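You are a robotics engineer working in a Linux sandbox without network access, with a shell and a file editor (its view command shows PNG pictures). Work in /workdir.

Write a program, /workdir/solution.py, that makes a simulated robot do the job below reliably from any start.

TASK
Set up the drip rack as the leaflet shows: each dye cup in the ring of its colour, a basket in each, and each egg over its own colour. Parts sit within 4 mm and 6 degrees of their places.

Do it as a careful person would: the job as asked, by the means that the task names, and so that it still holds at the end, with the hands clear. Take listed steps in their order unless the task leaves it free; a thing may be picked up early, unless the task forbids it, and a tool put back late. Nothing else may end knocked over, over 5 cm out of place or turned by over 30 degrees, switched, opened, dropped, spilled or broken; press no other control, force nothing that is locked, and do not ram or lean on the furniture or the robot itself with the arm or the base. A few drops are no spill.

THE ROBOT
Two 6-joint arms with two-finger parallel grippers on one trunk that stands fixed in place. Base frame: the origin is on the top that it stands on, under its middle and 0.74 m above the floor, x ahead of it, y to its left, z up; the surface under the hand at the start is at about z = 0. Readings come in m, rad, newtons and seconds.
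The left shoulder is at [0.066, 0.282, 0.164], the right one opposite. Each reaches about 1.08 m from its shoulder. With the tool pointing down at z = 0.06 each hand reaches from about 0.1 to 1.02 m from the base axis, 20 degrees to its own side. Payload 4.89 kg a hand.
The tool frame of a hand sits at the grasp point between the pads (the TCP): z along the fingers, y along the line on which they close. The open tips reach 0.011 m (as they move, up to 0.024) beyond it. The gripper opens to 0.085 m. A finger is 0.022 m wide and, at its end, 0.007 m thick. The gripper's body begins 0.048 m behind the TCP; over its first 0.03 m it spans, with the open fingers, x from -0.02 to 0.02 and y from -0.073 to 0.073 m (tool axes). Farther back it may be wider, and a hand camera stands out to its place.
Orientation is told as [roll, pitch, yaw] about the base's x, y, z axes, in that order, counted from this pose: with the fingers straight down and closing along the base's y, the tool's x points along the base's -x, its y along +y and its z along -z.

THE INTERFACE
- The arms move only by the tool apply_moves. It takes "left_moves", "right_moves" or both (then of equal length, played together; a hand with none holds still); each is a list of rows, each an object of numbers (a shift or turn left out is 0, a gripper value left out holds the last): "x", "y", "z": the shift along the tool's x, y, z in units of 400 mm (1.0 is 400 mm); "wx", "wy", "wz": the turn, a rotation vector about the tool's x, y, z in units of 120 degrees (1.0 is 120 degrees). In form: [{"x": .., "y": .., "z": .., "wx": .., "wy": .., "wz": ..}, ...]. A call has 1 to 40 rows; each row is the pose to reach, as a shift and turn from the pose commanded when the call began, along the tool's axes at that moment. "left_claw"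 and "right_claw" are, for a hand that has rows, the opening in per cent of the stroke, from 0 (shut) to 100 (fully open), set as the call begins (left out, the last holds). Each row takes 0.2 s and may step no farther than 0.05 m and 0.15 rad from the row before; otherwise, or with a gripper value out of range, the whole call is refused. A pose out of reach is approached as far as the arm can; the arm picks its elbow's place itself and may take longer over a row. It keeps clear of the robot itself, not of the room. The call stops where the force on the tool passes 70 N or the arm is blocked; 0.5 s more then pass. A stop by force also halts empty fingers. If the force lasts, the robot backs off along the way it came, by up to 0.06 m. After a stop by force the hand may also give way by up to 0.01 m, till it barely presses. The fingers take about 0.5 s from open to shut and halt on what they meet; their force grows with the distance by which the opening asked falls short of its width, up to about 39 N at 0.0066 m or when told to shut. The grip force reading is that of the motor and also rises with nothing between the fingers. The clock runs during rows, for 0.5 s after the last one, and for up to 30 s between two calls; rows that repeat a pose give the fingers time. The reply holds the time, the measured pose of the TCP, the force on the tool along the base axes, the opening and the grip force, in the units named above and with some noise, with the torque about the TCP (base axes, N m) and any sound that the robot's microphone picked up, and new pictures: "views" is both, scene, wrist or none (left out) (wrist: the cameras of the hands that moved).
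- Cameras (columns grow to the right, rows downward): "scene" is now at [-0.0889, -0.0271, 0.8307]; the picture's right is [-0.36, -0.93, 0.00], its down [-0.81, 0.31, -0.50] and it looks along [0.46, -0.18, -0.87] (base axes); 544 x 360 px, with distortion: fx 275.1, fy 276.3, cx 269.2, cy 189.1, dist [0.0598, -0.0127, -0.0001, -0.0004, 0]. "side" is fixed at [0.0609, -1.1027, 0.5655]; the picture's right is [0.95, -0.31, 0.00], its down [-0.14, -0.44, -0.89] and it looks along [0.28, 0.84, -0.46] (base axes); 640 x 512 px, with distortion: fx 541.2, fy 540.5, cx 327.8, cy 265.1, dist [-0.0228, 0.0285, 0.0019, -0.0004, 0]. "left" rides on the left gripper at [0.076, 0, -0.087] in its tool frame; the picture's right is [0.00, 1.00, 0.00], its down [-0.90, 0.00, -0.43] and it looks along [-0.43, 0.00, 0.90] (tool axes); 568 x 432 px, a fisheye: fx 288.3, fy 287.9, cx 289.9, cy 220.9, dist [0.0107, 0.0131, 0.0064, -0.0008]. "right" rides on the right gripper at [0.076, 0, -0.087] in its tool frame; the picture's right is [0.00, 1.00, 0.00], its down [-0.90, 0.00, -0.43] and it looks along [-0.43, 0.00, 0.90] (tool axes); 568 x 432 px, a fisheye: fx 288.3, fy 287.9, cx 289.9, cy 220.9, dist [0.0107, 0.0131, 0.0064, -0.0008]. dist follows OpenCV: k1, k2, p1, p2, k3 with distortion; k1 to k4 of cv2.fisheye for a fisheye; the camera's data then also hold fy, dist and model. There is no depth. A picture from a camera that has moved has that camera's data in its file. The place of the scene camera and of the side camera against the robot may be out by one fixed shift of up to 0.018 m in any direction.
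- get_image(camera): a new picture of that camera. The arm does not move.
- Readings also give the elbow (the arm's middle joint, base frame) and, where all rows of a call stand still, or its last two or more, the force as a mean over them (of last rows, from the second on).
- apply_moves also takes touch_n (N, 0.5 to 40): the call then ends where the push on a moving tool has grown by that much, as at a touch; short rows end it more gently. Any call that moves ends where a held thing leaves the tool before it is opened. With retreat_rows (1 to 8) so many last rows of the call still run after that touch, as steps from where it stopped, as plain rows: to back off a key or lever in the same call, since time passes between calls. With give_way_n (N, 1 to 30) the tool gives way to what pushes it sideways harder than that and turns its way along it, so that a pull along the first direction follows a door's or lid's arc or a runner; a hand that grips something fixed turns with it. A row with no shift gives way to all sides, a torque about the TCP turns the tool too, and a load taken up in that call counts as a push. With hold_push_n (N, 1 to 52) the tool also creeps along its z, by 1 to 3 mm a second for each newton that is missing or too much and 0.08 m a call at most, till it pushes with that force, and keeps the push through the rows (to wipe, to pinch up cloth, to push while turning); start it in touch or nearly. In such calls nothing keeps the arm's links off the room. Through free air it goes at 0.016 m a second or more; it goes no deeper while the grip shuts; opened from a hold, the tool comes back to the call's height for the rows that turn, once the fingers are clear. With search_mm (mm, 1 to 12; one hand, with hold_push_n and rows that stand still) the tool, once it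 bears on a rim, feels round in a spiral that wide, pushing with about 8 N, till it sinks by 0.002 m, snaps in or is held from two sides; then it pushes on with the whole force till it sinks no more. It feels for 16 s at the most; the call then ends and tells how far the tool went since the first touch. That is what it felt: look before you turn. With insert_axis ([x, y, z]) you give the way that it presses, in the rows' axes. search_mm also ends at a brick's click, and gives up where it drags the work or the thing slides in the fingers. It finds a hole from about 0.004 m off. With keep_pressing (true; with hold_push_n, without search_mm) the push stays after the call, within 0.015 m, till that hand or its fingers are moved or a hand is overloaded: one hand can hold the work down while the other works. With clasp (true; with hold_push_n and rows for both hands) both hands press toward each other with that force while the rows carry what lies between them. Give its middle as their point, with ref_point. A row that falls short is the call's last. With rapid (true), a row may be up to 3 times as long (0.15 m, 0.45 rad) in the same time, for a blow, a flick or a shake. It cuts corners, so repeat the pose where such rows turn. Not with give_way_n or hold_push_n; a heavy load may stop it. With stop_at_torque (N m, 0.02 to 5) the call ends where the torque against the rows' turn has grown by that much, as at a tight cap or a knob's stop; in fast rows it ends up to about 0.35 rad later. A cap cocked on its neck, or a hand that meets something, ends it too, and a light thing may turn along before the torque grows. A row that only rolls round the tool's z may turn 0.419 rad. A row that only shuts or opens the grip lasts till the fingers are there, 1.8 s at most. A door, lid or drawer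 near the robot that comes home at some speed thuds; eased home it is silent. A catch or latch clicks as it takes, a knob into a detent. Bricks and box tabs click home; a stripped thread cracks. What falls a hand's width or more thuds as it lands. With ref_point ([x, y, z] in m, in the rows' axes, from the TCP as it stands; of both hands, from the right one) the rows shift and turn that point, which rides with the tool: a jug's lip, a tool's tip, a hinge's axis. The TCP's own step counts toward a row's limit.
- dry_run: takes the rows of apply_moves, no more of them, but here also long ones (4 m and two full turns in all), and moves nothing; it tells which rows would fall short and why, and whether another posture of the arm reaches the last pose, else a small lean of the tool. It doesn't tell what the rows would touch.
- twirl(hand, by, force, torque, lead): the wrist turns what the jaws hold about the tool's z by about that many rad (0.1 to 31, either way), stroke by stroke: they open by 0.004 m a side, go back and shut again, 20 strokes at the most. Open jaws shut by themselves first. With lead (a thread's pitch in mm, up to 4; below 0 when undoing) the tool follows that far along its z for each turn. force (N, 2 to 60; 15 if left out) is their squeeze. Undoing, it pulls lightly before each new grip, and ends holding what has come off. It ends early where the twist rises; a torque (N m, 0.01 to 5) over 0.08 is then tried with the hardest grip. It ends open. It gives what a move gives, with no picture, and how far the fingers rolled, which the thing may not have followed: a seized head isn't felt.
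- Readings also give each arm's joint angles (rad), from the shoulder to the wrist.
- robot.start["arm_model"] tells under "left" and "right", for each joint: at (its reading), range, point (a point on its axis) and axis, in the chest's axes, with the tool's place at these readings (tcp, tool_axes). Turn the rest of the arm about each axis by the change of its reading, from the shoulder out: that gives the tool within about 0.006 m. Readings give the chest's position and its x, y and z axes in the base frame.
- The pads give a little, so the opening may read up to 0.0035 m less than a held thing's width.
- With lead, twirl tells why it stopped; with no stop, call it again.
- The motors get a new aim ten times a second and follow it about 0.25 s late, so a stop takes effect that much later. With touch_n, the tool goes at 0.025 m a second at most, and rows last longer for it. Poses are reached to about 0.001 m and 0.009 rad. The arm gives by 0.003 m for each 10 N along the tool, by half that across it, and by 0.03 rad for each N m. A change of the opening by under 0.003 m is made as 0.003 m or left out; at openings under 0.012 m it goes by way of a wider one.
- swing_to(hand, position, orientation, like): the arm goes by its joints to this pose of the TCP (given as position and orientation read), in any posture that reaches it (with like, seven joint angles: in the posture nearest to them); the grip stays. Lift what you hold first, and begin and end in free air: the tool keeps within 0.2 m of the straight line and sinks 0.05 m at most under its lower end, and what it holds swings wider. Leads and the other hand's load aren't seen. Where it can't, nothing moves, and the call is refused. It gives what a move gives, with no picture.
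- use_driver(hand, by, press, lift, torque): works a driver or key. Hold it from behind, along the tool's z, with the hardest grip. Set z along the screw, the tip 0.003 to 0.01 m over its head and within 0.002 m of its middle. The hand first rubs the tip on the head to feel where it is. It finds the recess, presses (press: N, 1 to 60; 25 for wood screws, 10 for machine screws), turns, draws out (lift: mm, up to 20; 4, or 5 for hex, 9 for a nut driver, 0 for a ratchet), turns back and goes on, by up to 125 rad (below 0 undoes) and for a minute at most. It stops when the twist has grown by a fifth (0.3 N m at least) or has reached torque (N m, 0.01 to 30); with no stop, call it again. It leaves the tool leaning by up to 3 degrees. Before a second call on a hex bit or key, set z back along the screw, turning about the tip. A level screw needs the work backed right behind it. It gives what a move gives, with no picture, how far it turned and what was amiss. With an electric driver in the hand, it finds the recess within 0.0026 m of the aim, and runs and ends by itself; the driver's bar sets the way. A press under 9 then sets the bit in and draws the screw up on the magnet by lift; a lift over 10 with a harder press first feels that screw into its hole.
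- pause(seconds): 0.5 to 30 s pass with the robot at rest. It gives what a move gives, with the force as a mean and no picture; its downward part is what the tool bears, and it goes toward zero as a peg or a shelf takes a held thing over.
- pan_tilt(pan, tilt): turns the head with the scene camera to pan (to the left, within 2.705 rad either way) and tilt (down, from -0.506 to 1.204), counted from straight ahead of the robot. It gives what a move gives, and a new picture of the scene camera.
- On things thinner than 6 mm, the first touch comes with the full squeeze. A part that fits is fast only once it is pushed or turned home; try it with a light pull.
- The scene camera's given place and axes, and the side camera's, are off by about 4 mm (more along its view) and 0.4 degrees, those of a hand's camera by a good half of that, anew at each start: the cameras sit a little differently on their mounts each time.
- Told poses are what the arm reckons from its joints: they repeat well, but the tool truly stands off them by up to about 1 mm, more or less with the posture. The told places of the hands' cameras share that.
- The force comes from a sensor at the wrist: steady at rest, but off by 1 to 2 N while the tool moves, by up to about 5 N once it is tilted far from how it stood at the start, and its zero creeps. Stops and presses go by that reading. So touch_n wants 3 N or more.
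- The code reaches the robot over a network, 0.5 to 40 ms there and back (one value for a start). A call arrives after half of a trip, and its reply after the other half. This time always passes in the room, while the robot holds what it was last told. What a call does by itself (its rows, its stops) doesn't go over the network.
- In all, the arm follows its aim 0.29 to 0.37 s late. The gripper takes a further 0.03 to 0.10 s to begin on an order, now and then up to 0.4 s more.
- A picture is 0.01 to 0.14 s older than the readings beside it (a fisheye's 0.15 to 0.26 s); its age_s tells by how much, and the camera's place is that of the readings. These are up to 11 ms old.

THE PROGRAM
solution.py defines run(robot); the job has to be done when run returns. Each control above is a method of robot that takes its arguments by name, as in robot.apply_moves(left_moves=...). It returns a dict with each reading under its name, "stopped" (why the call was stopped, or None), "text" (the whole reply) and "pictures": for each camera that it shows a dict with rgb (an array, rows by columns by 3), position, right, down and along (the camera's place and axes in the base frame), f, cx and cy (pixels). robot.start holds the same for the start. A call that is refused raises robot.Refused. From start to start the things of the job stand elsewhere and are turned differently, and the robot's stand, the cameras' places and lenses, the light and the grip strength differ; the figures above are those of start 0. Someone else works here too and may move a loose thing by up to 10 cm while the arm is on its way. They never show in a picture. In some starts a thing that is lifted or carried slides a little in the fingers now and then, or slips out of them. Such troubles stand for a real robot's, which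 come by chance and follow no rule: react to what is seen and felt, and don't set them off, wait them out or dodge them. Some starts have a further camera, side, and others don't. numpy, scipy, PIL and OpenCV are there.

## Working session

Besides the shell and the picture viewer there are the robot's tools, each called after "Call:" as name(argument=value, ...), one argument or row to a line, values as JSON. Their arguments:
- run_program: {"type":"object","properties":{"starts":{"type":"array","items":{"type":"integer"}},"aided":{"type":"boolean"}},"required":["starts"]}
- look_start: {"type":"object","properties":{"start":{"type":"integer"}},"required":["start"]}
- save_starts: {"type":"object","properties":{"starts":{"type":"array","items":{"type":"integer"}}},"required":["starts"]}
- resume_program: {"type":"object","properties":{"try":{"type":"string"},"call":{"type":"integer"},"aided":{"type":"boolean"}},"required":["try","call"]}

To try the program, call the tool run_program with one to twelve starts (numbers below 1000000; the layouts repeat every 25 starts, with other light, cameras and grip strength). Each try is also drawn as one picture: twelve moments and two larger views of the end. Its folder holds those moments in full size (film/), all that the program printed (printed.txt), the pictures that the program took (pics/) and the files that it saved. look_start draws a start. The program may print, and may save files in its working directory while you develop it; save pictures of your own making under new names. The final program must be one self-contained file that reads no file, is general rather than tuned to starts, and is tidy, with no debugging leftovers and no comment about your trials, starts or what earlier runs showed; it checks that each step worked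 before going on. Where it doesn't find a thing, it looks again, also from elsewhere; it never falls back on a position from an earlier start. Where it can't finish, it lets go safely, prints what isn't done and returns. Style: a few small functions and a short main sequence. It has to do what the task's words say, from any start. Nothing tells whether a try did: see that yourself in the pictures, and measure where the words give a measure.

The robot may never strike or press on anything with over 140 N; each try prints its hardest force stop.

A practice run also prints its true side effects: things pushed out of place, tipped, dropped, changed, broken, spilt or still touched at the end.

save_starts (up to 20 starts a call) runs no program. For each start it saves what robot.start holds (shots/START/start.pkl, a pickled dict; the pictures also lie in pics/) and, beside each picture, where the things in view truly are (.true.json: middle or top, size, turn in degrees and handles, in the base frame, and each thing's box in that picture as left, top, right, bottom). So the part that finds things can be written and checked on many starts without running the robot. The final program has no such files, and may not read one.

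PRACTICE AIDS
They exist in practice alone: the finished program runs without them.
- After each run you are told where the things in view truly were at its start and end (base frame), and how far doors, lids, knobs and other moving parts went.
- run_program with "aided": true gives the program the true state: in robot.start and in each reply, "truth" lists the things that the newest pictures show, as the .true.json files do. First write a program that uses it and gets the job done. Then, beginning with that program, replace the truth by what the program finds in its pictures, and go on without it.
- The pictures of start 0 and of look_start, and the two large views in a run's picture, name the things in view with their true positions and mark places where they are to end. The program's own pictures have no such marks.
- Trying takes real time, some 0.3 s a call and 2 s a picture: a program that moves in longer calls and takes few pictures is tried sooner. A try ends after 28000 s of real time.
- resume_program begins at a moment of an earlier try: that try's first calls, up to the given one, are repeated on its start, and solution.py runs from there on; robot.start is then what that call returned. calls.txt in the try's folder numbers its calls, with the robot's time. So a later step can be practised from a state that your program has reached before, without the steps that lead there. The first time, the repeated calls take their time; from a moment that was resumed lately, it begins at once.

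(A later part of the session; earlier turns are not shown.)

```bash
cd /workdir && cat src/10_head.py src/15_shapes.py src/20_arm.py
```

```text
"""Set up the drip rack: cups in their rings, a basket in each cup, each egg upright over its colour."""
from collections import Counter
from contextlib import suppress
from dataclasses import dataclass, replace
from functools import cached_property

import cv2
import numpy as np
from scipy import ndimage
from scipy.spatial import cKDTree
from scipy.spatial.transform import Rotation

X, Y, Z = np.eye(3)
DOWN = np.diag([-1.0, 1.0, -1.0, 1.0])      # the tool with its fingers straight down


class Mishap(Exception):
    """A step didn't work out."""


def check(fine, trouble):
    if not fine:
        raise Mishap(trouble)


# ---------------------------------------------------------------- frames

def frame(shift=(0, 0, 0), turn=(0, 0, 0)):
    """4x4 poses from shifts and rotation vectors."""
    shift, turn = np.broadcast_arrays(np.asarray(shift, float), np.asarray(turn, float))
    pose = np.tile(np.eye(4), shift.shape[:-1] + (1, 1))
    pose[..., :3, :3] = Rotation.from_rotvec(turn.reshape(-1, 3).copy()).as_matrix().reshape(turn.shape + (3,))
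    pose[..., :3, 3] = shift
    return pose


def about(axis, degrees):
    return frame(turn=np.radians(degrees)[..., None] * axis)


def raised(pose, height):
    return frame(np.asarray(height)[..., None] * Z) @ pose


def carry(pose, points):
    """Points of a frame, told in the frame that the pose is given in."""
    return points @ np.swapaxes(pose[..., :3, :3], -1, -2) + pose[..., None, :3, 3]


def rotvec(pose):
    return Rotation.from_matrix(pose[..., :3, :3]).as_rotvec()


def turn_between(first, second):
    """Degrees by which two poses are turned against each other."""
    return np.degrees(norm(rotvec(np.linalg.inv(first) @ second)))


def dot(a, b):
    return (a * b).sum(-1)


def norm(a):
    return np.linalg.norm(a, axis=-1)


def unit(a):
    return a / (norm(a)[..., None] + 1e-12)


def tilt(pose, sign=1):
    """Degrees between the z axis of a pose and the vertical."""
    return np.degrees(np.arccos(np.clip(sign * pose[..., 2, 2], -1, 1)))


# ---------------------------------------------------------------- the things of the job

COLOURS = ('red', 'yellow', 'green', 'blue')
RING_PITCH, RING_HEIGHT = 0.088, 0.0497


def grid(*axes):
    return np.stack(np.meshgrid(*axes, indexing='ij'), -1).reshape(-1, len(axes))


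def box(low, high, step=0.004):
    return grid(*(np.linspace(a, b, int((b - a) / step) + 2) for a, b in zip(low, high)))


def lathe(radii, heights, count=60):
    """Points of a shape that is round about its z axis."""
    radii, heights = (np.reshape(a, (-1, 1, 1)) for a in np.broadcast_arrays(radii, heights))
    angles = np.linspace(0, 2 * np.pi, count, endpoint=False)[:, None]
    return (radii * (np.cos(angles) * X + np.sin(angles) * Y) + heights * Z).reshape(-1, 3)


def spun(pose, count):
    return about(Z, np.arange(count) * 360 / count) @ pose


def resting(*heights_and_leans):
    return np.array([frame(height * Z) @ about(Y, lean) for height, lean in heights_and_leans])


@dataclass(eq=False)
class Outline:
    points: np.ndarray  # of a convex piece
    opens: int = 0      # for a hole: 1 if it shows from above, -1 from below
    shade: str = ''     # if not the thing's colour


@dataclass(eq=False)
class Kind:
    name: str
    outlines: list
    skin: np.ndarray    # points all over it
    mark: tuple         # seen from above: height, inner and outer radius, radius at which it is surely past
    rests: np.ndarray   # the poses in which it stays put, the usual one first
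    stops: np.ndarray = None        # the poses in which it may be set down on its way
    seat: float = 0.0   # height of its frame in the finished rack
    sunk: float = 0.0   # height up to which it is hidden there
    pivot: float = 0.0  # where on its axis lies the point that it rocks about
    round: bool = True  # its outlines don't show a spin about its axis


@dataclass(eq=False)
class Part:
    kind: Kind
    colour: str
    pose: np.ndarray
    match: float = 0.0      # how well the pictures bear it out, 0 to 1
    ring: str = ''          # the ring of the rack that it is in or over

    @property
    def place(self):
        return self.pose[:3, 3]


def kinds():
    along = np.cos(np.linspace(0, np.pi, 31))
    egg = lathe(0.0212 * np.sqrt(1 - along ** 2) * (1 - 0.09 * along), 0.0277 * along)
    cup = lathe([0.027, 0.033, 0.034], [-0.0375, 0.035, 0.0378])
    tab = box((0.0333, -0.01, 0), (0.0363, 0.01, 0.0295))
    flange, ring = lathe(0.0375, [-0.0025, 0]), lathe(0.0413, 0)
    holes = [Outline(lathe(radius, height), opens)
             for radius, height, opens in ((0.026, 0, 1), (0.0145, -0.018, 1), (0.0255, -0.0085, -1), (0.0145, -0.0226, -1))]
    cups, eggs = resting((0.0375, 0), (0.0305, 85), (0.0378, 180)), resting((0.0215, 90), (0.035, 0), (0.035, 180))
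    baskets = resting((0.0226, 0), (0.0295, 47), (0.0362, -70), (0.0135, -157))
    return (Kind('ring', [Outline(ring), Outline(lathe(0.0315, 0), 1)], ring, (RING_HEIGHT, 0.0315, 0.0413, 0.046),
                 resting((RING_HEIGHT, 0))),
            Kind('cup', [Outline(cup), Outline(lathe(0.0309, 0.0375), 1, 'bright')],
                 lathe(np.linspace(0.028, 0.034, 16), np.linspace(-0.0375, 0.0375, 16)), (0.045, 0, 0.03, 0.05),
                 np.r_[cups[:1], spun(cups[1], 12), cups[2:]], cups[:2], 0.0555, 0.055),
            Kind('basket', [Outline(flange), *holes],
                 np.r_[flange, tab, lathe(np.linspace(0.026, 0.0375, 9), 0, 120), lathe([0.029, 0.018], [-0.01, -0.0226])],
                 (0.0226, 0.026, 0.0375, 0.042),
                 np.r_[baskets[:1], spun(baskets[1], 8), spun(baskets[3], 8)], baskets[[0, 2, 3]], 0.097, 0.088),
            Kind('egg', [Outline(egg)], egg, (0.025, 0, 0.018, 0.033),
                 np.r_[spun(eggs[0], 6), eggs[1:]], eggs[:1], 0.1005, 0.098, -0.008))


RING, CUP, BASKET, EGG = kinds()
SPOKES = carry(spun(np.eye(4), 6), np.linspace((0.02, 0, -0.017), (0.025, 0, -0.009), 4)).reshape(-1, 3)
TAB = np.r_[grid([0.0336, 0.036], [-0.0095, 0.0095], [0, 0.026]), grid([0.0336, 0.036], [-0.0065, 0.0065], [0.029])]
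TAB_TOP = grid([0.034], np.linspace(-0.006, 0.006, 5), [0.0275])


def fingertip(opening):
    """How far the fingers reach beyond the TCP."""
    return np.sqrt(0.0575 ** 2 - (opening / 2 - 0.0055) ** 2) - 0.033


def gripper(opening):
    """Balls (x, y, z, radius) that fill the gripper and its camera, in the tool frame."""
    finger = np.r_[grid([-0.01, 0, 0.01], [0.001, 0.006], [-0.001], [0.001]),
                   grid([-0.007, 0, 0.007], [0.0035], [-0.006, -0.013], [0.004]),
                   grid([-0.005, 0.005], [0.007], [-0.022, -0.032], [0.007]),
                   [[0, 0.012, -0.043, 0.014], [0, 0.015, -0.057, 0.017], [0, 0.012, -0.075, 0.021]]]
    side = np.r_[finger + [0, opening / 2, fingertip(opening), 0],
                 [[0, 0.012, -0.068, 0.021], [0, 0.03, -0.08, 0.024], [0, 0.02, -0.1, 0.032]]]
    return np.r_[side, side * [1, -1, 1, 1], [[0, 0, -0.125, 0.042], [0.05, 0, -0.11, 0.02], [0.076, 0, -0.087, 0.027]]]


# ---------------------------------------------------------------- the arms

UPPER, FORE, SIDEWAYS, WRIST, HAND = 0.425, 0.392, 0.134, 0.1, 0.242      # link lengths
STROKE = 0.085
PARKED = np.array([1.57, -0.2, 0.55, 0.35, 1.57, 0.0])      # joints with the arm upright over its base
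READY = np.array([0.0, -0.25, 1.8, 1.55, 1.57, 0.0])        # joints with the hand high in front of its base


class Arm:
    """Kinematics and moves of one arm. The left arm is the mirror image of the right one."""

    def __init__(self, robot, name):
        model = robot.start['arm_model'][name]
        self.robot, self.name, self.reply, self.camera = robot, name, robot.start, Camera()
        self.mirror = np.array([1, -1 if name == 'left' else 1, 1])
        self.base = np.add(model['point'][0], robot.start['chest position'])
        self.limits = np.delete(model['range'], 2, 0)

    @property
    def pose(self):
        turn = Rotation.from_euler('xyz', self.reply[self.name + '_orientation'])
        return frame(self.reply[self.name + '_position'], turn.as_rotvec()) @ DOWN

    @property
    def joints(self):
        return np.delete(self.reply[self.name + '_joint angles'], 2)

    @property
    def gap(self):
        return self.reply[self.name + '_finger_gap']

    def at(self, posture):
        return abs(self.joints - posture).max() < 0.1

    def inverse(self, pose):
        """Joints for tool poses, elbow up; NaN where out of reach."""
        x, z = pose[..., :3, 0] * self.mirror, pose[..., :3, 2] * self.mirror
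        wrist = (pose[..., :3, 3] - self.base) * self.mirror - HAND * z
        with np.errstate(invalid='ignore'):
            pan = np.arctan2(wrist[..., 1], wrist[..., 0]) - np.arcsin(SIDEWAYS / norm(wrist[..., :2]))
            out = np.stack([np.cos(pan), np.sin(pan), 0 * pan], -1)
            pitch = np.arctan2(-dot(z, out), -z[..., 2])
            link = np.cos(pitch)[..., None] * out - np.sin(pitch)[..., None] * Z
            a, b = dot(wrist - WRIST * link, out), (wrist - WRIST * link)[..., 2]
            elbow = np.arccos((a * a + b * b - UPPER ** 2 - FORE ** 2) / (2 * UPPER * FORE))
            lift = np.arctan2(a, b) - np.arctan2(FORE * np.sin(elbow), UPPER + FORE * np.cos(elbow))
            q = np.stack([pan, lift, elbow, lift + elbow - pitch, np.arccos(dot(z, np.cross(Z, out))),
                          np.arctan2(dot(x, np.cross(link, z)), -dot(x, link))], -1)
            return np.where(((self.leeway(q) > 0.02) & (elbow > 0.25))[..., None], q, np.nan)

    def leeway(self, q):
        """How far the joints are from the nearest end of a range."""
        return np.minimum(q - self.limits[:, 0], self.limits[:, 1] - q).min(-1)

    def forward(self, q):
        """Tool poses, and the links as (start, end, radius) from the base outward."""
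        pan, lift, elbow, wrist1, wrist2, roll = np.moveaxis(q, -1, 0)[..., None]
        out = np.cos(pan) * X + np.sin(pan) * Y
        side = np.cross(Z, out)
        bend = UPPER * (np.sin(lift) * out + np.cos(lift) * Z)
        w1 = bend + FORE * (np.sin(lift + elbow) * out + np.cos(lift + elbow) * Z)
        link = np.cos(lift + elbow - wrist1) * out - np.sin(lift + elbow - wrist1) * Z
        z = np.cross(side, link) * np.sin(wrist2) + side * np.cos(wrist2)
        x = np.cross(link, z) * np.sin(roll) - link * np.cos(roll)
        w2, w3 = w1 + SIDEWAYS * side, w1 + SIDEWAYS * side + WRIST * link
        links = [(0 * out - 0.16 * Z, 0 * out + 0.02 * Z, 0.072), (0.038 * side, 0.158 * side, 0.06),
                 (0.138 * side, bend + 0.138 * side, 0.05), (bend + 0.027 * side, bend + 0.147 * side, 0.055),
                 (bend, w1, 0.04), (w1 - 0.013 * side, w2, 0.05), (w2, w3, 0.05), (w3 - 0.02 * z, w3 + 0.1 * z, 0.045)]
        pose = frame(self.base + (w3 + HAND * z) * self.mirror)
        pose[..., :3, :3] = np.stack([x * self.mirror, np.cross(z * self.mirror, x * self.mirror), z * self.mirror], -1)
        return pose, [(self.base + a * self.mirror, self.base + b * self.mirror, r) for a, b, r in links]

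    def rows(self, poses):
        """Rows for a run of poses, with rotation vectors that go on smoothly past half a turn."""
        steps, rows, last = np.linalg.inv(self.pose) @ poses, [], np.zeros(3)
        for step, turn in zip(steps, rotvec(steps)):
            last = min(turn, turn - 2 * np.pi * unit(turn), key=lambda other: norm(other - last))
            values = np.r_[step[:3, 3] / 0.4, last / np.radians(120)]
            rows.append(dict(zip(('x', 'y', 'z', 'wx', 'wy', 'wz'), values.tolist())))
        return rows

    def call(self, rows, opening=None, **options):
        if opening is not None:
            options[self.name + '_claw'] = float(np.clip(100 * opening / STROKE, 0, 100))
        return self.heed(self.robot.apply_moves(**{self.name + '_moves': rows}, **options))

    def heed(self, reply):
        """Keep the readings of a move. False if the arm met something."""
        self.reply = reply
        return not reply['stopped'] and 'leant' not in reply['text']

    def follow(self, poses, step=0.035, **options):
        """Move through densely spaced poses."""
        lengths = np.maximum(norm(np.diff(poses[:, :3, 3], axis=0)) / step,
                             norm(rotvec(np.linalg.inv(poses[:-1]) @ poses[1:])) / 0.11)
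        along = np.r_[0, np.cumsum(lengths)]
        marks = np.linspace(0, along[-1], int(along[-1]) + 2)[1:]
        poses = poses[np.searchsorted(along, marks - 1e-9)]
        return all(self.call(self.rows(run), **options) for run in np.array_split(poses, len(poses) // 24 + 1))

    def straight(self, goal, **options):
        start, share = self.pose, np.linspace(0, 1, 200)[:, None]
        poses = frame(share * (goal - start)[:3, 3]) @ start @ frame(turn=share * rotvec(np.linalg.inv(start) @ goal))
        return self.follow(poses, **options)

    def swing(self, q):
        """Go by the joints to a posture nearby."""
        pose = self.forward(q)[0] @ DOWN
        return self.heed(self.robot.swing_to(
            hand=self.name, position=pose[:3, 3].tolist(), like=np.insert(q, 2, 0).tolist(),
            orientation=Rotation.from_matrix(pose[:3, :3]).as_euler('xyz').tolist()))

    def fold(self, posture):
        """Raise the arm, turn its base, and take a posture, in stages short enough to keep the path known."""
        for q in np.r_[self.joints[0], PARKED[1:5], self.joints[5]], np.r_[posture[0], PARKED[1:5], posture[5]], posture:
            stages = np.linspace(self.joints, q, int(abs(q - self.joints).max() / 0.9) + 2)
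            for last, stage in zip(stages, stages[1:]):
                if not self.swing(stage):
                    self.swing(last)
                    raise Mishap('something is in the way of the arm')
```

```bash
cd /workdir && cat src/30_vision.py
```

```text
# ---------------------------------------------------------------- seeing

FLAT = np.array([0.02, 0.02, 1e-5, 1e-4, 1e-4, 0.5])    # slack of a fit: shifts and turns, base axes
FREE = np.array([0.005, 0.005, 0.005, 0.1, 0.1, 0.1])
LEVEL = np.array([0.003, 0.003, 0.002, 1e-4, 1e-4, 1e-4])
ROCK = np.array([1e-5, 1e-5, 0.002, 0.3, 0.3, 1e-3])
MOUNT = np.array([0.002, 0.002, 0.002, 0.005, 0.005, 0.005])
CELL = 0.003
TABLE = np.array([-0.1, -1.3, 0]), (300, 600)       # the corner of the table's map, and its cells along x and y


class Camera:
    """What is learnt about the hand's camera: how it sits on its mount, and how it shows the table's wood."""

    def __init__(self):
        self.mount, self.wood = np.eye(4), (0.15, -0.65)

    def shades(self, rgb):
        """How much each pixel has of each colour, and where it may show the bare table."""
        red, green, blue = np.moveaxis(np.log(rgb + 4), -1, 0)
        u, v = red - green, blue - green
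        wood = (abs(u - 0.2) < 0.15) & (abs(v + 0.7) < 0.4)
        if wood.mean() > 0.3:
            self.wood = np.median(u[wood]), np.median(v[wood])
        u, v = u - self.wood[0], v - self.wood[1]
        margins = {'red': np.minimum(u - 0.25, u + 0.5 * v - 0.1), 'yellow': np.minimum(-v - 0.3, 0.4 - abs(u)),
                   'green': np.minimum(-u - 0.45, -v - 0.3 * u), 'blue': np.minimum(-u - 0.35, v + 0.3 * u - 0.1)}
        maps = {name: np.clip(margin / 0.25 + 0.8, 0, 3) for name, margin in margins.items()}
        plain = cv2.morphologyEx(green, cv2.MORPH_GRADIENT, np.ones((3, 3))) < 0.2
        wood = plain & (cv2.blur(u - 0.3 * v, (3, 3)) > -0.055) & (u < 0.25) & (v > -0.45)
        usual = cv2.resize(ndimage.median_filter(green[::8, ::8], 15), green.shape[::-1])
        for name, mask in (('wood', wood), ('bare', wood & (green < usual + 0.22))):
            maps[name] = cv2.dilate(cv2.erode(np.float32(mask), np.ones((11, 11))), np.ones((9, 9)))
        return dict(maps, white=2 * np.minimum(red, blue + 0.3), bright=3 * np.max([red, green, blue], 0))


class View:
    """A picture from the hand's camera."""

    def __init__(self, camera, picture, tool, opening):
        self.lens, self.mount, self.told = picture, camera.mount, np.eye(4)
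        self.told[:3] = np.transpose([picture[key] for key in ('right', 'down', 'along', 'position')])
        rgb = cv2.GaussianBlur(picture['rgb'].astype(np.float32), (0, 0), 0.7)
        clear = cv2.erode(np.float32(cv2.blur(rgb.max(-1), (3, 3)) > 4), np.ones((7, 7)), borderValue=0)
        balls = gripper(opening)[:-2]
        for centre, radius in zip(self.local(carry(tool, balls[:, :3])), balls[:, 3]):
            size = picture['f'] * radius / norm(centre) + 3
            cv2.circle(clear, self.pixels(centre).astype(int).tolist(), int(size), 0, -1)
        self.maps = {name: np.int16(100 * image) for name, image in dict(camera.shades(rgb), rgb=rgb, clear=clear).items()}

    def local(self, points):
        return carry(np.linalg.inv(self.told @ self.mount), points)

    def faces(self, part):
        centre = self.local(part.place[None])[0]
        return centre[2] > 0.5 * norm(centre)

    def heights(self, points, floor=np.eye(4)):
        """The heights of points of the camera's frame over the table, or over another plane."""
        return carry(np.linalg.inv(floor) @ self.told @ self.mount, points)[:, 2]

    def pixels(self, points):
        """Where points of the camera's frame show in the picture."""
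        off = norm(points[..., :2])[..., None] + 1e-9
        angle = np.arctan2(off, points[..., 2:])
        bent = angle * np.polyval(np.r_[self.lens['dist'][::-1], 1], angle * angle)
        return points[..., :2] * bent / off * [self.lens['f'], self.lens['fy']] + [self.lens['cx'], self.lens['cy']]

    def read(self, name, pixels):
        count, image = pixels.size // 2, self.maps[name]
        rows = np.resize(pixels.astype(np.float32), (count // 256 + 1, 256, 2))
        values = cv2.remap(image, rows, None, cv2.INTER_LINEAR).reshape(-1, *image.shape[2:])
        return values[:count].reshape(pixels.shape[:-1] + image.shape[2:]) * np.float32(0.01)

    def table(self, height):
        """Where the cells of a level plane over the table show."""
        corner, size = TABLE
        coarse = corner + CELL * grid(*(np.arange(2, count, 5) for count in size), [height / CELL])
        return cv2.resize(np.float32(self.pixels(self.local(coarse))).reshape(size[0] // 5, -1, 2), size[::-1])

    def outline(self, points, count=48):
        """Evenly spaced points on the silhouette of a convex piece, and its outward normals in the picture."""
        pixels = self.pixels(points)
        flat = points[:, :2] / points[:, 2:]
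        hull = cv2.convexHull(flat.astype(np.float32), returnPoints=False)[:, 0]
        hull = np.r_[hull, hull[0]]
        along = np.r_[0, np.cumsum(norm(np.diff(pixels[hull], axis=0)))]
        marks = np.linspace(0, along[-1], count, endpoint=False)
        rim = np.stack([np.interp(marks, along, values) for values in points[hull].T], -1)
        ahead = self.pixels(np.roll(rim, -1, 0)) - self.pixels(np.roll(rim, 1, 0))
        return rim, unit(ahead[:, ::-1] * [1, -1])

    def relief(self, piece, pose):
        """The share of a convex piece's silhouette, its foot left out, along which an edge of any colour runs."""
        points, normals = self.outline(self.local(carry(pose, piece)))
        pixels = self.pixels(points) + np.array([-1.2, 0, 1.2])[:, None, None] * normals
        across, along = (norm(np.log((self.read('rgb', pixels + step) + 4) / (self.read('rgb', pixels - step) + 4)))
                         for step in (0.8 * normals, 0.8 * normals[:, ::-1] * [1, -1]))
        shown = (self.read('clear', pixels[1]) > 0.9) & (self.heights(points, pose) > 0.003)
        return np.clip((across - along).max(0) / 0.12, 0, 1)[shown].sum() / max(shown.sum(), 15)

    def edges(self, colour, points, normals, reach):
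        """For each outline point: pixels along its normal to the edge of the colour, and how sure that is."""
        start = self.pixels(points)
        steps = np.linspace(-1, 1, 21) * (reach * self.lens['f'] / norm(points) + 1)[:, None]

        def at(name, offsets):
            return self.read(name, start[:, None] + offsets[..., None] * normals[:, None])

        def slope(offsets):
            return norm(at('rgb', offsets + 0.8) - at('rgb', offsets - 0.8))

        change = np.clip(at(colour, steps - 2) - at(colour, steps + 2), 0, 1)
        best = np.argmax(change * np.sqrt(slope(steps)), 1)[:, None]
        near = np.take_along_axis(steps, best, 1) + np.linspace(-1.5, 1.5, 13)
        peak = slope(near)
        peak = np.maximum(peak - 0.6 * peak.max(1, keepdims=True), 0) + 1e-9
        return dot(near, peak) / peak.sum(1), np.take_along_axis(change, best, 1)[:, 0]


def traces(part, views, reach):
    """Per view and outline: the view, the points in its frame, their normals, edge offsets and certainties."""
    for view in views:
        if view.faces(part):
            eye = np.linalg.inv(part.pose) @ view.told[:, 3]
            for piece in part.kind.outlines:
                if piece.opens and piece.opens * unit(eye[:3] - piece.points.mean(0))[2] < 0.2:
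                    continue
                points, normals = view.outline(view.local(carry(part.pose, piece.points)))
                shown = view.read('clear', view.pixels(points)) > 0.9
                shown &= view.heights(points) > (part.kind.sunk if part.ring else -1)
                if shown.sum() > 12:
                    points, normals = points[shown], normals[shown] * (-1 if piece.opens else 1)
                    yield view, points, normals, *view.edges(piece.shade or part.colour, points, normals, reach)


def slopes(view, points, normals, centre):
    """How far outline points move along their normals as a part, or else the camera, shifts and turns."""
    pull = np.stack([dot(view.pixels(points + 1e-5 * axis) - view.pixels(points), normals) / 1e-5 for axis in (X, Y, Z)], -1)
    to_base = (view.told @ view.mount)[:3, :3].T
    return np.c_[pull @ to_base, np.cross(points - view.local(centre[None]), pull) @ to_base, -pull, np.cross(pull, points)]


def fit(part, views, slack, reaches=(0.008, 0.004, 0.002, 0.001)):
    """The part, moved so that its outlines lie on the edges in the pictures.

    With twelve values of slack, the last six let the camera move on its mount as well.
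    """
    change, moved = np.zeros(len(slack)), replace(part)
    pivot = part.place + part.kind.pivot * part.pose[:3, 2]
    for reach in reaches:
        found = list(traces(moved, views, reach))
        if not found:
            break
        rates = np.concatenate([slopes(*trace[:3], pivot + change[:3]) for trace in found])[:, :len(slack)]
        rates[:, 3:6] -= part.kind.round * np.outer(rates[:, 3:6] @ moved.pose[:3, 2], moved.pose[:3, 2])
        offsets, sure = np.concatenate([trace[3:] for trace in found], 1)
        step = np.zeros(len(slack))
        for width in np.array([4, 2, 1, 1]) * (0.4 + 200 * reach):
            weighted = rates.T * sure / (1 + ((offsets - rates @ step) / width) ** 2) ** 2
            step = np.linalg.solve(weighted @ rates + np.diag(slack ** -2), weighted @ offsets - change / slack ** 2)
        change += step
        moved.pose = frame(pivot + change[:3], change[3:6]) @ frame(-pivot) @ part.pose
        if len(slack) > 6:
            views[0].mount[:] = frame(change[6:9], change[9:])
    agree = {}
    for view, _, _, offsets, sure in traces(moved, views, 0.001):
        agree.setdefault(view, []).extend(sure / (1 + offsets ** 2))
    best = max(np.clip(len(views), 1, 3), round(0.6 * len(agree)))
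    moved.match = sum(sorted(sum(values) / max(len(values), 30) for values in agree.values())[-best:]) / best
    return moved


def spots(kind, colour, views, count):
    """The places that look most like a kind of thing in the pictures, laid flat on the table."""
    height, inner, outer, past = kind.mark
    radius = CELL * np.hypot(*np.mgrid[-20:21, -20:21])
    on, off = (radius >= inner) & (radius <= outer), (abs(radius - past - 0.004) < 0.004) | (radius < inner - 0.012)
    total, shown = 0, 1
    for view in views:
        pixels = view.table(height)
        shade = view.read(colour, pixels).clip(max=2 if colour in COLOURS else None)
        whole = cv2.erode(view.read('clear', pixels), np.uint8(radius < past)) > 0.9
        total, shown = total + whole * cv2.filter2D(shade, -1, on / on.sum() - off / off.sum()), shown + whole
    likeness = total / shown
    rows, columns = np.nonzero((likeness == cv2.dilate(likeness, np.ones((15, 15)))) & (likeness > 0.1))
    best = np.argsort(-likeness[rows, columns])[:count]
    return TABLE[0] + CELL * np.c_[rows, columns, 0 * rows][best]


def turned(basket, views, trust=0.0):
    """A basket, spun so that its spokes lie on white in the pictures, and its tab on edges with a bright top.

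    `trust` is a head start for the spoke at which the tab is believed to be.
    """
    if basket.kind is not BASKET or tilt(basket.pose) > 90:
        return basket
    views = [view for view in views if view.faces(basket)]

    def whiteness(view, marks, poses):
        pixels = view.pixels(view.local(carry(poses, marks)))
        flange = np.median(view.read('white', view.pixels(view.local(carry(basket.pose, lathe(0.032, 0))))))
        return np.where(view.read('clear', pixels) > 0.9, view.read('white', pixels) - flange, 0).mean(-1)

    def tab(view, pose):
        return view.relief(TAB, pose) + 0.3 * np.clip(whiteness(view, TAB_TOP, pose) + 0.7, -1.5, 0)

    poses = basket.pose @ about(Z, np.arange(-30, 30))
    spokes = sum((whiteness(view, SPOKES, poses) for view in views), np.zeros(60))
    poses = poses[np.argmax(spokes)] @ spun(np.eye(4), 6)
    tabs = [sum(tab(view, pose) + trust * (index == 0) for view in views) for index, pose in enumerate(poses)]
    return replace(basket, pose=poses[np.argmax(tabs)])


def flipped(egg, views, slack):
    """An egg, turned end over end if that plainly fits the pictures better."""
    if egg.kind is not EGG:
        return egg
    other = fit(replace(egg, pose=egg.pose @ about(X, 180)), views, slack)
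    return other if other.match > egg.match + 0.07 else egg


def recognise(kind, colour, spot, views):
    """The best fit of a kind of thing at rest near a spot."""
    parts = [fit(Part(kind, colour, frame(spot) @ kind.rests[0]), views, FLAT)]
    if kind is EGG or parts[0].match < 0.7:
        parts += [fit(Part(kind, colour, frame(spot) @ pose), views, FLAT) for pose in kind.rests[1:]]
    return max(parts, key=lambda part: part.match)


def glimpse(kind, colour, spot, views):
    """The same from only those pictures that show the colour at the spot, for a thing that is hidden in most."""
    views = [view for view in views if view.read(colour, view.pixels(view.local(spot[None] + kind.mark[0] * Z))) > 0.5]
    return recognise(kind, colour, spot, views if len(views) > 1 else [])


def find(kind, colour, views, known, count=1):
    """Up to so many things of a kind that the pictures show apart from the known ones."""
    found = []
    for spot in spots(kind, colour, views, count + 5):
        if sum(part.match > 0.6 for part in found) < count:
            part = recognise(kind, colour, spot, views)
            if part.match < 0.45 and colour in COLOURS:
                part = glimpse(kind, colour, spot, views)
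            if part.match > 0.45 and all(norm(part.place - other.place) > 0.035 for other in known + found):
                found.append(part)
    return [turned(part, views) for part in sorted(found, key=lambda part: -part.match)[:count]]


def settled(part, holder, views):
    """How a part sits in the rack. An egg can only rock in its basket, so each picture is lined up on that."""
    if part.kind is EGG:
        holder.pose = fit(holder, views, LEVEL).pose
        for view in views:
            view.told = frame(holder.place - fit(holder, [view], LEVEL * [1, 1, 0.2, 1, 1, 1], (0.002, 0.001)).place) @ view.told
        part = replace(part, pose=frame(holder.place + (EGG.seat - BASKET.seat) * Z))
    fits = [fit(part, views, {CUP: LEVEL, BASKET: FREE, EGG: ROCK}[part.kind])]
    if fits[0].match < 0.55:
        for side, lean in grid(range(0, 360, 60), (20, 50, 90)):
            askew = raised(part.pose, 0.005) @ about(Z, side) @ about(Y, lean) @ about(Z, -side)
            fits.append(fit(replace(part, pose=askew), views, FREE))
    return turned(flipped(max(fits, key=lambda fit: fit.match + 0.1 * (fit is fits[0])), views, FREE), views, 0.1)


def find_rack(views):
    """The rack, its frame on the table with x toward the back, and the place of each ring in that frame."""
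    rings = [max((recognise(RING, colour, spot, views) for spot in spots(RING, colour, views, 3)),
                 key=lambda ring: ring.match) for colour in COLOURS]
    places = np.array([ring.place for ring in rings]) - RING_HEIGHT * Z
    middle = places.mean(0)
    row = np.linalg.svd(places - middle)[2][0]
    row *= np.sign(row[1])
    slots = {colour: (round(dot(place - middle, row) / RING_PITCH - 0.5) + 0.5) * RING_PITCH * Y
             for colour, place in zip(COLOURS, places)}
    outlines = [Outline(piece.points + slots[colour] + RING_HEIGHT * Z, piece.opens, colour)
                for colour in COLOURS for piece in RING.outlines]
    kind = Kind('rack', outlines, box((-0.048, -0.19, 0.002), (0.048, 0.19, RING_HEIGHT), 0.008), (), [], round=False)
    return fit(Part(kind, '', frame(middle, -np.arcsin(row[0]) * Z)), views, FLAT), slots


def unknown(view, parts):
    """Where a picture shows something other than the gripper and the known parts."""
    mask = view.maps['clear'].copy()
    for part in parts:
        points = view.local(carry(part.pose, part.kind.skin))
        points = points[points[:, 2] > 0.3 * norm(points)]
        if len(points):
            hull = cv2.convexHull(view.pixels(points).astype(np.int32))
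            cv2.polylines(cv2.fillConvexPoly(mask, hull, 0), [hull], True, 0, 9)
    return mask


class Room:
    """The space left by the wall and by whatever else stands on the table: where the table shows through.

    Pictures from above can't tell how tall a thing is: what stands by the wall is taken for a leaflet that leans
    back from its foot, the rest as `LOW` at most. The map's left edge, just past the left arm, counts as a wall too.
    """
    VOXEL, LOW, TALLEST = 0.006, 0.15, 0.275
    CORNER, SIZE = np.array([-0.03, -1.25, 0.003]), (140, 308, 70)

    def __init__(self, views, parts, base):
        for view in views:
            view.maps['unknown'] = unknown(view, parts)
        cells = self.CORNER + self.VOXEL * grid(*map(np.arange, self.SIZE[:2]), [0])
        bare, strange = self.votes(views, 'bare', cells)
        table = (bare > np.maximum(strange, 1)).reshape(self.SIZE[:2]).sum(1) > 5
        covered = (strange > 3 * bare) & (norm(cells[:, :2] - base[:2]) > 0.12)
        covered = ndimage.binary_opening(covered.reshape(self.SIZE[:2]), np.ones((4, 4))).ravel()
        tops = 2 * covered
        for layer in range(2, int(self.TALLEST / self.VOXEL)):
            wood, strange = self.votes(views, 'wood', cells[covered] + layer * self.VOXEL * Z)
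            covered[covered] = strange >= 3 * wood
            tops += covered
        tops = tops.reshape(self.SIZE[:2])
        self.wall = self.CORNER[0] + self.VOXEL * (np.nonzero(table)[0].max() + 1)
        to_wall = self.wall - cells[::self.SIZE[1], :1] - 1e-9
        from_foot = ndimage.maximum_filter1d(((tops > 0) & (to_wall < 0.245)).cumsum(0), 9)
        tops = np.minimum(tops, np.where(to_wall < 0.245, 1.9 * from_foot, self.LOW / self.VOXEL))
        tops[to_wall[:, 0] < 0] = tops[:, -1] = 2 * self.SIZE[2]
        self.space = np.full(self.SIZE, np.inf, np.float32)
        for layer in range(self.SIZE[2]):
            beside = ndimage.distance_transform_edt(tops <= layer)[..., None]
            self.space[..., layer:] = np.minimum(self.space[..., layer:], np.hypot(beside, np.arange(self.SIZE[2] - layer)))
            self.space[..., layer] -= np.minimum(ndimage.distance_transform_edt(tops > layer), tops - layer).clip(0)

    @staticmethod
    def votes(views, name, points):
        """How many pictures show the table at each point, and how many something strange."""
        table = strange = 0
        for view in views:
            pixels = view.pixels(view.local(points))
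            counts, wood = view.read('unknown', pixels) > 0.9, view.read(name, pixels) > 0.5
            table, strange = table + (counts & wood), strange + (counts & ~wood)
        return table, strange

    def clearance(self, points):
        """Distance of points to the nearest such thing; below zero inside it."""
        index = np.moveaxis(points - self.CORNER, -1, 0) / self.VOXEL
        return self.VOXEL * (ndimage.map_coordinates(self.space, index, order=1, mode='nearest') - 0.5)


class UnseenRoom:
    """Before the survey, only the space near the robot and high over the table counts as free."""
    wall = np.inf

    @staticmethod
    def clearance(points):
        return np.minimum(points[..., 2] - Room.TALLEST, 0.66 - points[..., 0])
```

```bash
cd /workdir && cat src/40_plan.py; cat dev.py
```

```text
# ---------------------------------------------------------------- planning

LIFT = 0.15     # how far the hand stays above a grip on its way
RISKY = 60      # cost from which a move isn't tried
POLE = (np.array([-0.06, 0, 0]), np.array([-0.1, 0, 0.85]), 0.04)      # carries the robot's head


@dataclass(eq=False)
class Grip:
    pose: np.ndarray    # of the tool, in the part's frame
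    width: float        # of the part between the pads
    opening: float      # before and after
    cost: float
    group: tuple        # grips of one group differ only by a spin about the part's axis
    final: bool         # exact enough to put the part in the rack

    @cached_property
    def balls(self):
        return np.r_[gripper(self.opening), gripper(self.width)[:6], gripper(self.width)[:6] * [1, -1, 1, 1]]


def grips(kind, point, depth, width, opening, spins, cost=0.0, corner=0.0, axes=np.eye(4), final=True):
    """Grips at all leans on a point of a part, so deep between the pads, that clear the part itself."""
    found, skin, balls = [], cKDTree(kind.skin), gripper(opening)
    for lean in range(-180, 180, 15):
        contact = frame((corner * np.sign(lean), 0, depth - fingertip(width)))
        for spin in spins:
            pose = frame(point) @ about(Z, spin) @ axes @ about(Y, lean) @ DOWN @ contact
            if (skin.query(carry(pose, balls[:, :3]))[0] > balls[:, 3] + 0.002).all():
                found.append(Grip(pose, width, opening, cost, (depth, lean, spin * (kind is BASKET)), final))
    return found


SPINS = range(0, 360, 15)
GRIPS = {CUP: grips(CUP, 0.0345 * Z, 0.017, 0.0675, STROKE, SPINS)
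         + grips(CUP, -0.024 * Z, 0.006, 0.0575, 0.074, SPINS, 2, final=False)
         + grips(CUP, 0 * Z, -0.012, 0.075, STROKE, [0], 4, axes=about(X, 90), final=False)
         + grips(CUP, 0 * Z, -0.012, 0.075, STROKE, [0], 4, axes=about(X, -90), final=False),
         BASKET: grips(BASKET, -0.001 * Z, 0.009, 0.074, STROKE, SPINS)
         + grips(BASKET, -0.001 * Z, 0.005, 0.074, STROKE, SPINS, 2, final=False),
         EGG: grips(EGG, 0 * Z, 0.006, 0.0425, 0.064, SPINS, corner=0.005)
         + grips(EGG, 0 * Z, 0.002, 0.042, 0.054, SPINS, 3)
         + grips(EGG, 0 * Z, 0.012, 0.055, 0.072, [0], 4, axes=about(X, 90), final=False)}
PINCH = Grip(DOWN @ frame(-fingertip(0.042) * Z), 0.042, 0.054, 0, (), True)     # with the fingertips at an egg's middle


def to_link(points, start, end, radius):
    start, axis = start[..., None, :], (end - start)[..., None, :]
    return norm(points - start - np.clip(dot(points - start, axis) / dot(axis, axis), 0, 1)[..., None] * axis) - radius


def beads(links):
    """Centres and radii of balls along links."""
    centres = [start + share * (end - start) for start, end, _ in links for share in np.linspace(0, 1, 6)]
    return np.stack(centres, -2), np.repeat([link[2] for link in links], 6)


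def short_of(margin, clearance, scale):
    return (np.maximum(margin - clearance, 0) / scale) ** 2


class Planner:
    """Weighs poses and ways of one arm against the robot itself, the known things and the rest of the room."""

    def __init__(self, arm, parked, room, things, failed):
        self.arm, self.room, self.failed = arm, room, failed
        tool, links = parked.forward(PARKED)
        self.fixed = [POLE, *links, (links[-1][1], tool[:3, 3], 0.08)]
        self.things = cKDTree(np.concatenate([[-Z], *(carry(thing.pose, thing.kind.skin) for thing in things)]))

    def hazard(self, tools, balls):
        """The cost of each tool pose; infinite where the arm can't be there or would touch something."""
        q = self.arm.inverse(tools)
        able, cost = ~np.isnan(q[:, 0]), np.full(len(tools), np.inf)
        if not able.any():
            return cost
        balls = np.broadcast_to(balls, (len(tools),) + balls.shape[-2:])[able]
        hand, sizes, links = carry(tools[able], balls[..., :3]), balls[..., 3], self.arm.forward(q[able])[1]
        (wrist, wrist_sizes), (upper, upper_sizes), (lower, lower_sizes) = beads(links[5:]), beads(links[1:5]), beads(links[4:])
        own = np.min([(to_link(hand, *link) - sizes).min(1) for link in links[:3] + links[4:5] + self.fixed]
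                     + [(to_link(wrist, *link) - wrist_sizes).min(1) for link in links[:3] + self.fixed]
                     + [(to_link(upper, *link) - upper_sizes).min(1) for link in self.fixed], 0)
        near = (np.minimum(self.things.query(hand, distance_upper_bound=0.06)[0], hand[..., 2]) - sizes).min(1)
        free = np.c_[self.room.clearance(hand) - sizes, self.room.clearance(lower) - lower_sizes - 0.015].min(1)
        farthest = np.c_[hand[..., 0] + sizes, lower[..., 0] + lower_sizes + 0.01].max(1)
        costs = short_of(0.05, own, 0.015) + short_of(0.008, near, 0.004) + short_of(0.015, free, 0.007)
        costs += short_of(0.25, self.arm.leeway(q[able]), 0.1)
        cost[able] = np.where((own < 0.028) | (near < 0.001) | (farthest > self.room.wall - 0.005), np.inf, costs)
        return cost

    def effort(self, tools, balls):
        """The cost of coming straight down to each tool pose, and of leaving it."""
        balls = np.broadcast_to(balls, (len(tools),) + balls.shape[-2:])
        lean, askew = tilt(tools, -1), np.degrees(np.arcsin(np.clip(tools[:, 2, 1], -1, 1)))
        worst = np.where((lean < 70) & (abs(askew) < 25), 0, np.inf)
        for height in (0, LIFT, 0.012, 0.025, 0.04, 0.06, 0.09, 0.12):
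            left = worst < np.inf
            worst[left] = np.maximum(worst[left], self.hazard(raised(tools[left], height), balls[left]))
        for pose in self.failed:
            close = (norm(tools[:, :2, 3] - pose[:2, 3]) < 0.015) & (norm(tools[:, :3, 2] - pose[:3, 2]) < 0.2)
            worst += close * np.where(turn_between(tools, pose) < 20, 6, 2)
        return worst + (lean / 40) ** 2 + (askew / 8) ** 2

    def efforts(self, kind, pose):
        return self.effort(pose @ np.array([grip.pose for grip in GRIPS[kind]]), np.array([grip.balls for grip in GRIPS[kind]]))

    def rocking(self, egg, pivot, turn, floor):
        """The best tool pose, if any, for turning an egg about a pivot with the fingers as low as a floor allows."""
        spins, heights = grid(SPINS, np.linspace(-0.002, 0.008, 11)).T
        firsts = frame(egg.place + heights[:, None] * egg.pose[:3, 2], -turn / 2) @ about(Z, spins) @ PINCH.pose
        costs = heights / 0.001
        for tools in firsts, frame(pivot, turn) @ frame(-pivot) @ firsts:
            lowest = (carry(tools, PINCH.balls[:, :3])[..., 2] - PINCH.balls[:, 3]).min(1)
            costs += np.where(lowest > floor, self.effort(tools, PINCH.balls) / 2, np.inf)
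        return firsts[np.argmin(costs)] if costs.min() < RISKY else None

    def route(self, goal, balls):
        """Cost and poses of the safest way to a tool pose, with the arm drawn up more or less at both ends."""
        ends, ways = np.array([self.arm.joints, self.arm.inverse(goal)]), []
        drawn_up = np.c_[ends[:, 0], np.tile(READY[1:5], (2, 1)), ends[:, 5]]
        for shares in grid([0, 0.3, 0.6, 1], [0, 0.3, 0.6, 1]):
            stops = np.r_[ends[:1], ends + shares[:, None] * (drawn_up - ends), ends[1:]]
            joints = np.linspace(stops[:-1], stops[1:], 200, axis=1).reshape(-1, 6)
            way = self.arm.forward(joints)[0]
            hazards = np.where(norm(joints[::8] - ends[0]) > 0.1, self.hazard(way[::8], balls), 0)
            ways.append((hazards.max() + hazards.mean() + 3 * norm(np.diff(way[:, :3, 3], axis=0)).sum(), way))
        return min(ways, key=lambda way: way[0])


def in_any_spin(kind, costs):
    """For each grip the least cost in its group, since the part may be left in any spin."""
    least = {}
    for grip, cost in zip(GRIPS[kind], costs):
        least[grip.group] = min(cost, least.get(grip.group, np.inf))
    return [least[grip.group] for grip in GRIPS[kind]]

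"""dev harness: logs estimates against the truth (never used for control)."""
import sys,pickle,time
import prog
from prog import *
OUT=None
def log(*a):
    print(*a,file=OUT,flush=True)
NAMES={'cup':'%s dye cup','egg':'%s egg'}
class Spy:
    def __init__(s,robot):
        s.r=robot;s.start=robot.start;s.Refused=robot.Refused;s.n=0;s.truth=[];s.known=[];s.pics=[];s.t=0;s.forces=[]
    def __getattr__(s,name):
        def f(**k):
            r=getattr(s.r,name)(**k);s.n+=1;h='left' if 'left_moves' in k else 'right';s.t=r.get('time',s.t)
            if r.get('stopped'): log('   #%d t%.0f STOP'%(s.n,s.t),r['stopped'][:90],np.round(r[h+'_position'],3),r[h+'_wrist_force'])
            for l in r['text'].split('\n'):
                if 'leant' in l or 'blocked' in l: log('   #%d LEANT'%s.n,l[:120],np.round(r['right_position'],3))
                if 'out of reach' in l: log('   #%d SHORT'%s.n,l[60:230],np.round(r['right_position'],3),np.round(r['right_joint angles'],2))
            snd=[l for l in r['text'].split('\n') if any(w in l.lower() for w in('sound','heard','thud','click','crack'))]
            if snd: log('   #%d t%.0f SOUND'%(s.n,s.t),snd)
            if r.get('pictures'):
                s.truth=r.get('truth') or []
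                s.pics.append(dict(n=s.n,t=s.t,truth=s.truth,reply={k:v for k,v in r.items() if k.startswith(('right_','left_'))},hand=list(r['pictures'])[0]))
                left=list(s.known);new=[]
                pairs=sorted(((norm(np.subtract(u['centre'],t['centre'])),i,j) for i,t in enumerate(s.truth) for j,u in enumerate(left) if u['name']==t['name']))
                ui,uj=set(),set()
                for d,i,j in pairs:
                    if i in ui or j in uj or (d>0.15 and s.truth[i]['name'] in('leaflet','drip basket','white egg')): continue
                    ui.add(i);uj.add(j);t=s.truth[i]
                    if d>0.0025 and not any(w in t['name'] for w in s.busy): log('   #%d t%.0f MOVED'%(s.n,s.t),t['name'],left[j]['centre'],t['centre'],t['tilt'])
                s.known=[u for j,u in enumerate(left) if j not in uj]+list(s.truth)
            return r
        return f
    busy=()
def true_of(spy,p):
    n=NAMES[p.kind.name]%p.colour if p.kind.name in NAMES else 'drip '+p.kind.name
    c=[t for t in spy.truth if t['name']==n]
    return min(c,key=lambda t:norm(p.place-t['centre'])) if c else None
def compare(spy,p):
    t=true_of(spy,p);s='%s %s m%.2f'%(p.colour,p.kind.name,p.match)
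    if not t: return s+' at %s tilt %.1f'%(p.place.round(3),tilt(p.pose))
    c=p.place+(p.pose[:3,2]*0.003 if p.kind is BASKET else 0)
    s+=' err %s tilt %.1f/%d'%(((c-t['centre'])*1e3).round(1),tilt(p.pose),t['tilt'])
    if p.kind is BASKET: s+=' dyaw %.1f'%((np.degrees(np.arctan2(p.pose[1,0],p.pose[0,0]))-t['yaw']-90+180)%360-180)
    if p.kind is EGG and 30<tilt(p.pose)<150: s+=' dyaw %.1f'%((np.degrees(np.arctan2(p.pose[1,2],p.pose[0,2]))-t['yaw']+45)%90-45)
    return s
class DevJob(Job):
    def note(s,what,*a):
        spy=s.arm.robot
        if what in('locate','load','seen','grip'):
            extra=''
            if what=='load':
                extra=' | held '+compare(spy,a[1]).split(' ',3)[3]+' gap %.1f F%.0f'%(s.arm.gap*1e3,s.arm.reply[s.arm.name+'_grip_force'])+(' SLID' if a[2] else '')
            if what=='seen':
                extra=' %s E%.2f views %d'%(a[0].ring,error(a[0],s.goal(a[0].kind,a[0].ring)),len(s.lastviews));spy.pics[-1]['group']=s.lastviews;spy.busy=()
            log('  #%d'%spy.n,what,compare(spy,a[0]),extra)
            spy.pics[-1].setdefault('notes',[]).append((what,a[0].kind.name,a[0].colour,a[0].pose,s.load.pose if s.load else None,a[0].ring))
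        elif what=='plan':
            p,col,cost,g,stop,arm=a;spy.busy=(p.colour+' '+('dye cup' if p.kind is CUP else 'egg'),) if p.kind is not BASKET else ('basket',)
            log('#%d t%.0f plan %s %s at %s -> %s %s cost %.1f grip %s lean %.0f'%(spy.n,spy.t,p.colour,p.kind.name,p.place.round(3),col,'REDO' if p.ring else '' if stop is None else 'STAGE %s %s'%(stop[:3,3].round(2),arm.name),cost,g.group,tilt(p.pose@g.pose,-1)))
        elif what=='rock':
            spy.busy=(a[0].colour+' egg','basket');log('#%d t%.0f ROCK %s tilt %.1f lean %.1f askew %.1f pull %.1f up %.1f'%(spy.n,spy.t,a[0].colour,tilt(a[0].pose),tilt(a[1],-1),np.degrees(a[1][2,1]),norm(a[2])*1e3,(a[1][2,3]-a[0].place[2]-fingertip(.042))*1e3))
        elif what=='aim': log('  aim %.1f drop %.0f'%(a[0],a[1]*1e3))
        else: log('  #%d'%spy.n,what.upper(),*a)
    def views(s,poses):
        spy=s.arm.robot;k=len(spy.pics);V=super().views(poses);s.lastviews=[p['n'] for p in spy.pics[k:]];return V
    def travel(s,goal):
        try: super().travel(goal)
        except Mishap as e: log('  #%d NOTRAVEL'%s.arm.robot.n,e,goal[:3,3].round(2));raise
    def survey(s):
        t0=time.time();super().survey()
        log('#%d survey %.0fs rack %.2f:'%(s.arm.robot.n,time.time()-t0,s.rack.match),' '.join('%s%s%.2f'%(p.colour[0],p.kind.name[0],p.match) for p in s.parts if not p.ring))
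def main(robot,after=None):
    global OUT
    OUT=open('log.txt','w');spy=Spy(robot);jobs=[]
    def make(r):
        jobs.append(DevJob(r));return jobs[0]
    prog.Job=make
    try:
        prog.run(spy)
        if after: after(jobs[0],spy)
    except Exception:
        import traceback;log(traceback.format_exc());print('EXC',traceback.format_exc()[-300:])
    finally:
        prog.Job=Job
        import resource;u=resource.getrusage(0);log('END calls %d t %.0f rss %d MB cpu %.0f s'%(spy.n,spy.t,u.ru_maxrss/1024,u.ru_utime))
        j=jobs[0] if jobs else None
        pickle.dump(dict(pics=spy.pics,mount=j and j.right.camera.mount,rack=j and j.rack and j.rack.pose,slots=j and j.slots),open('log.pkl','wb'))
```

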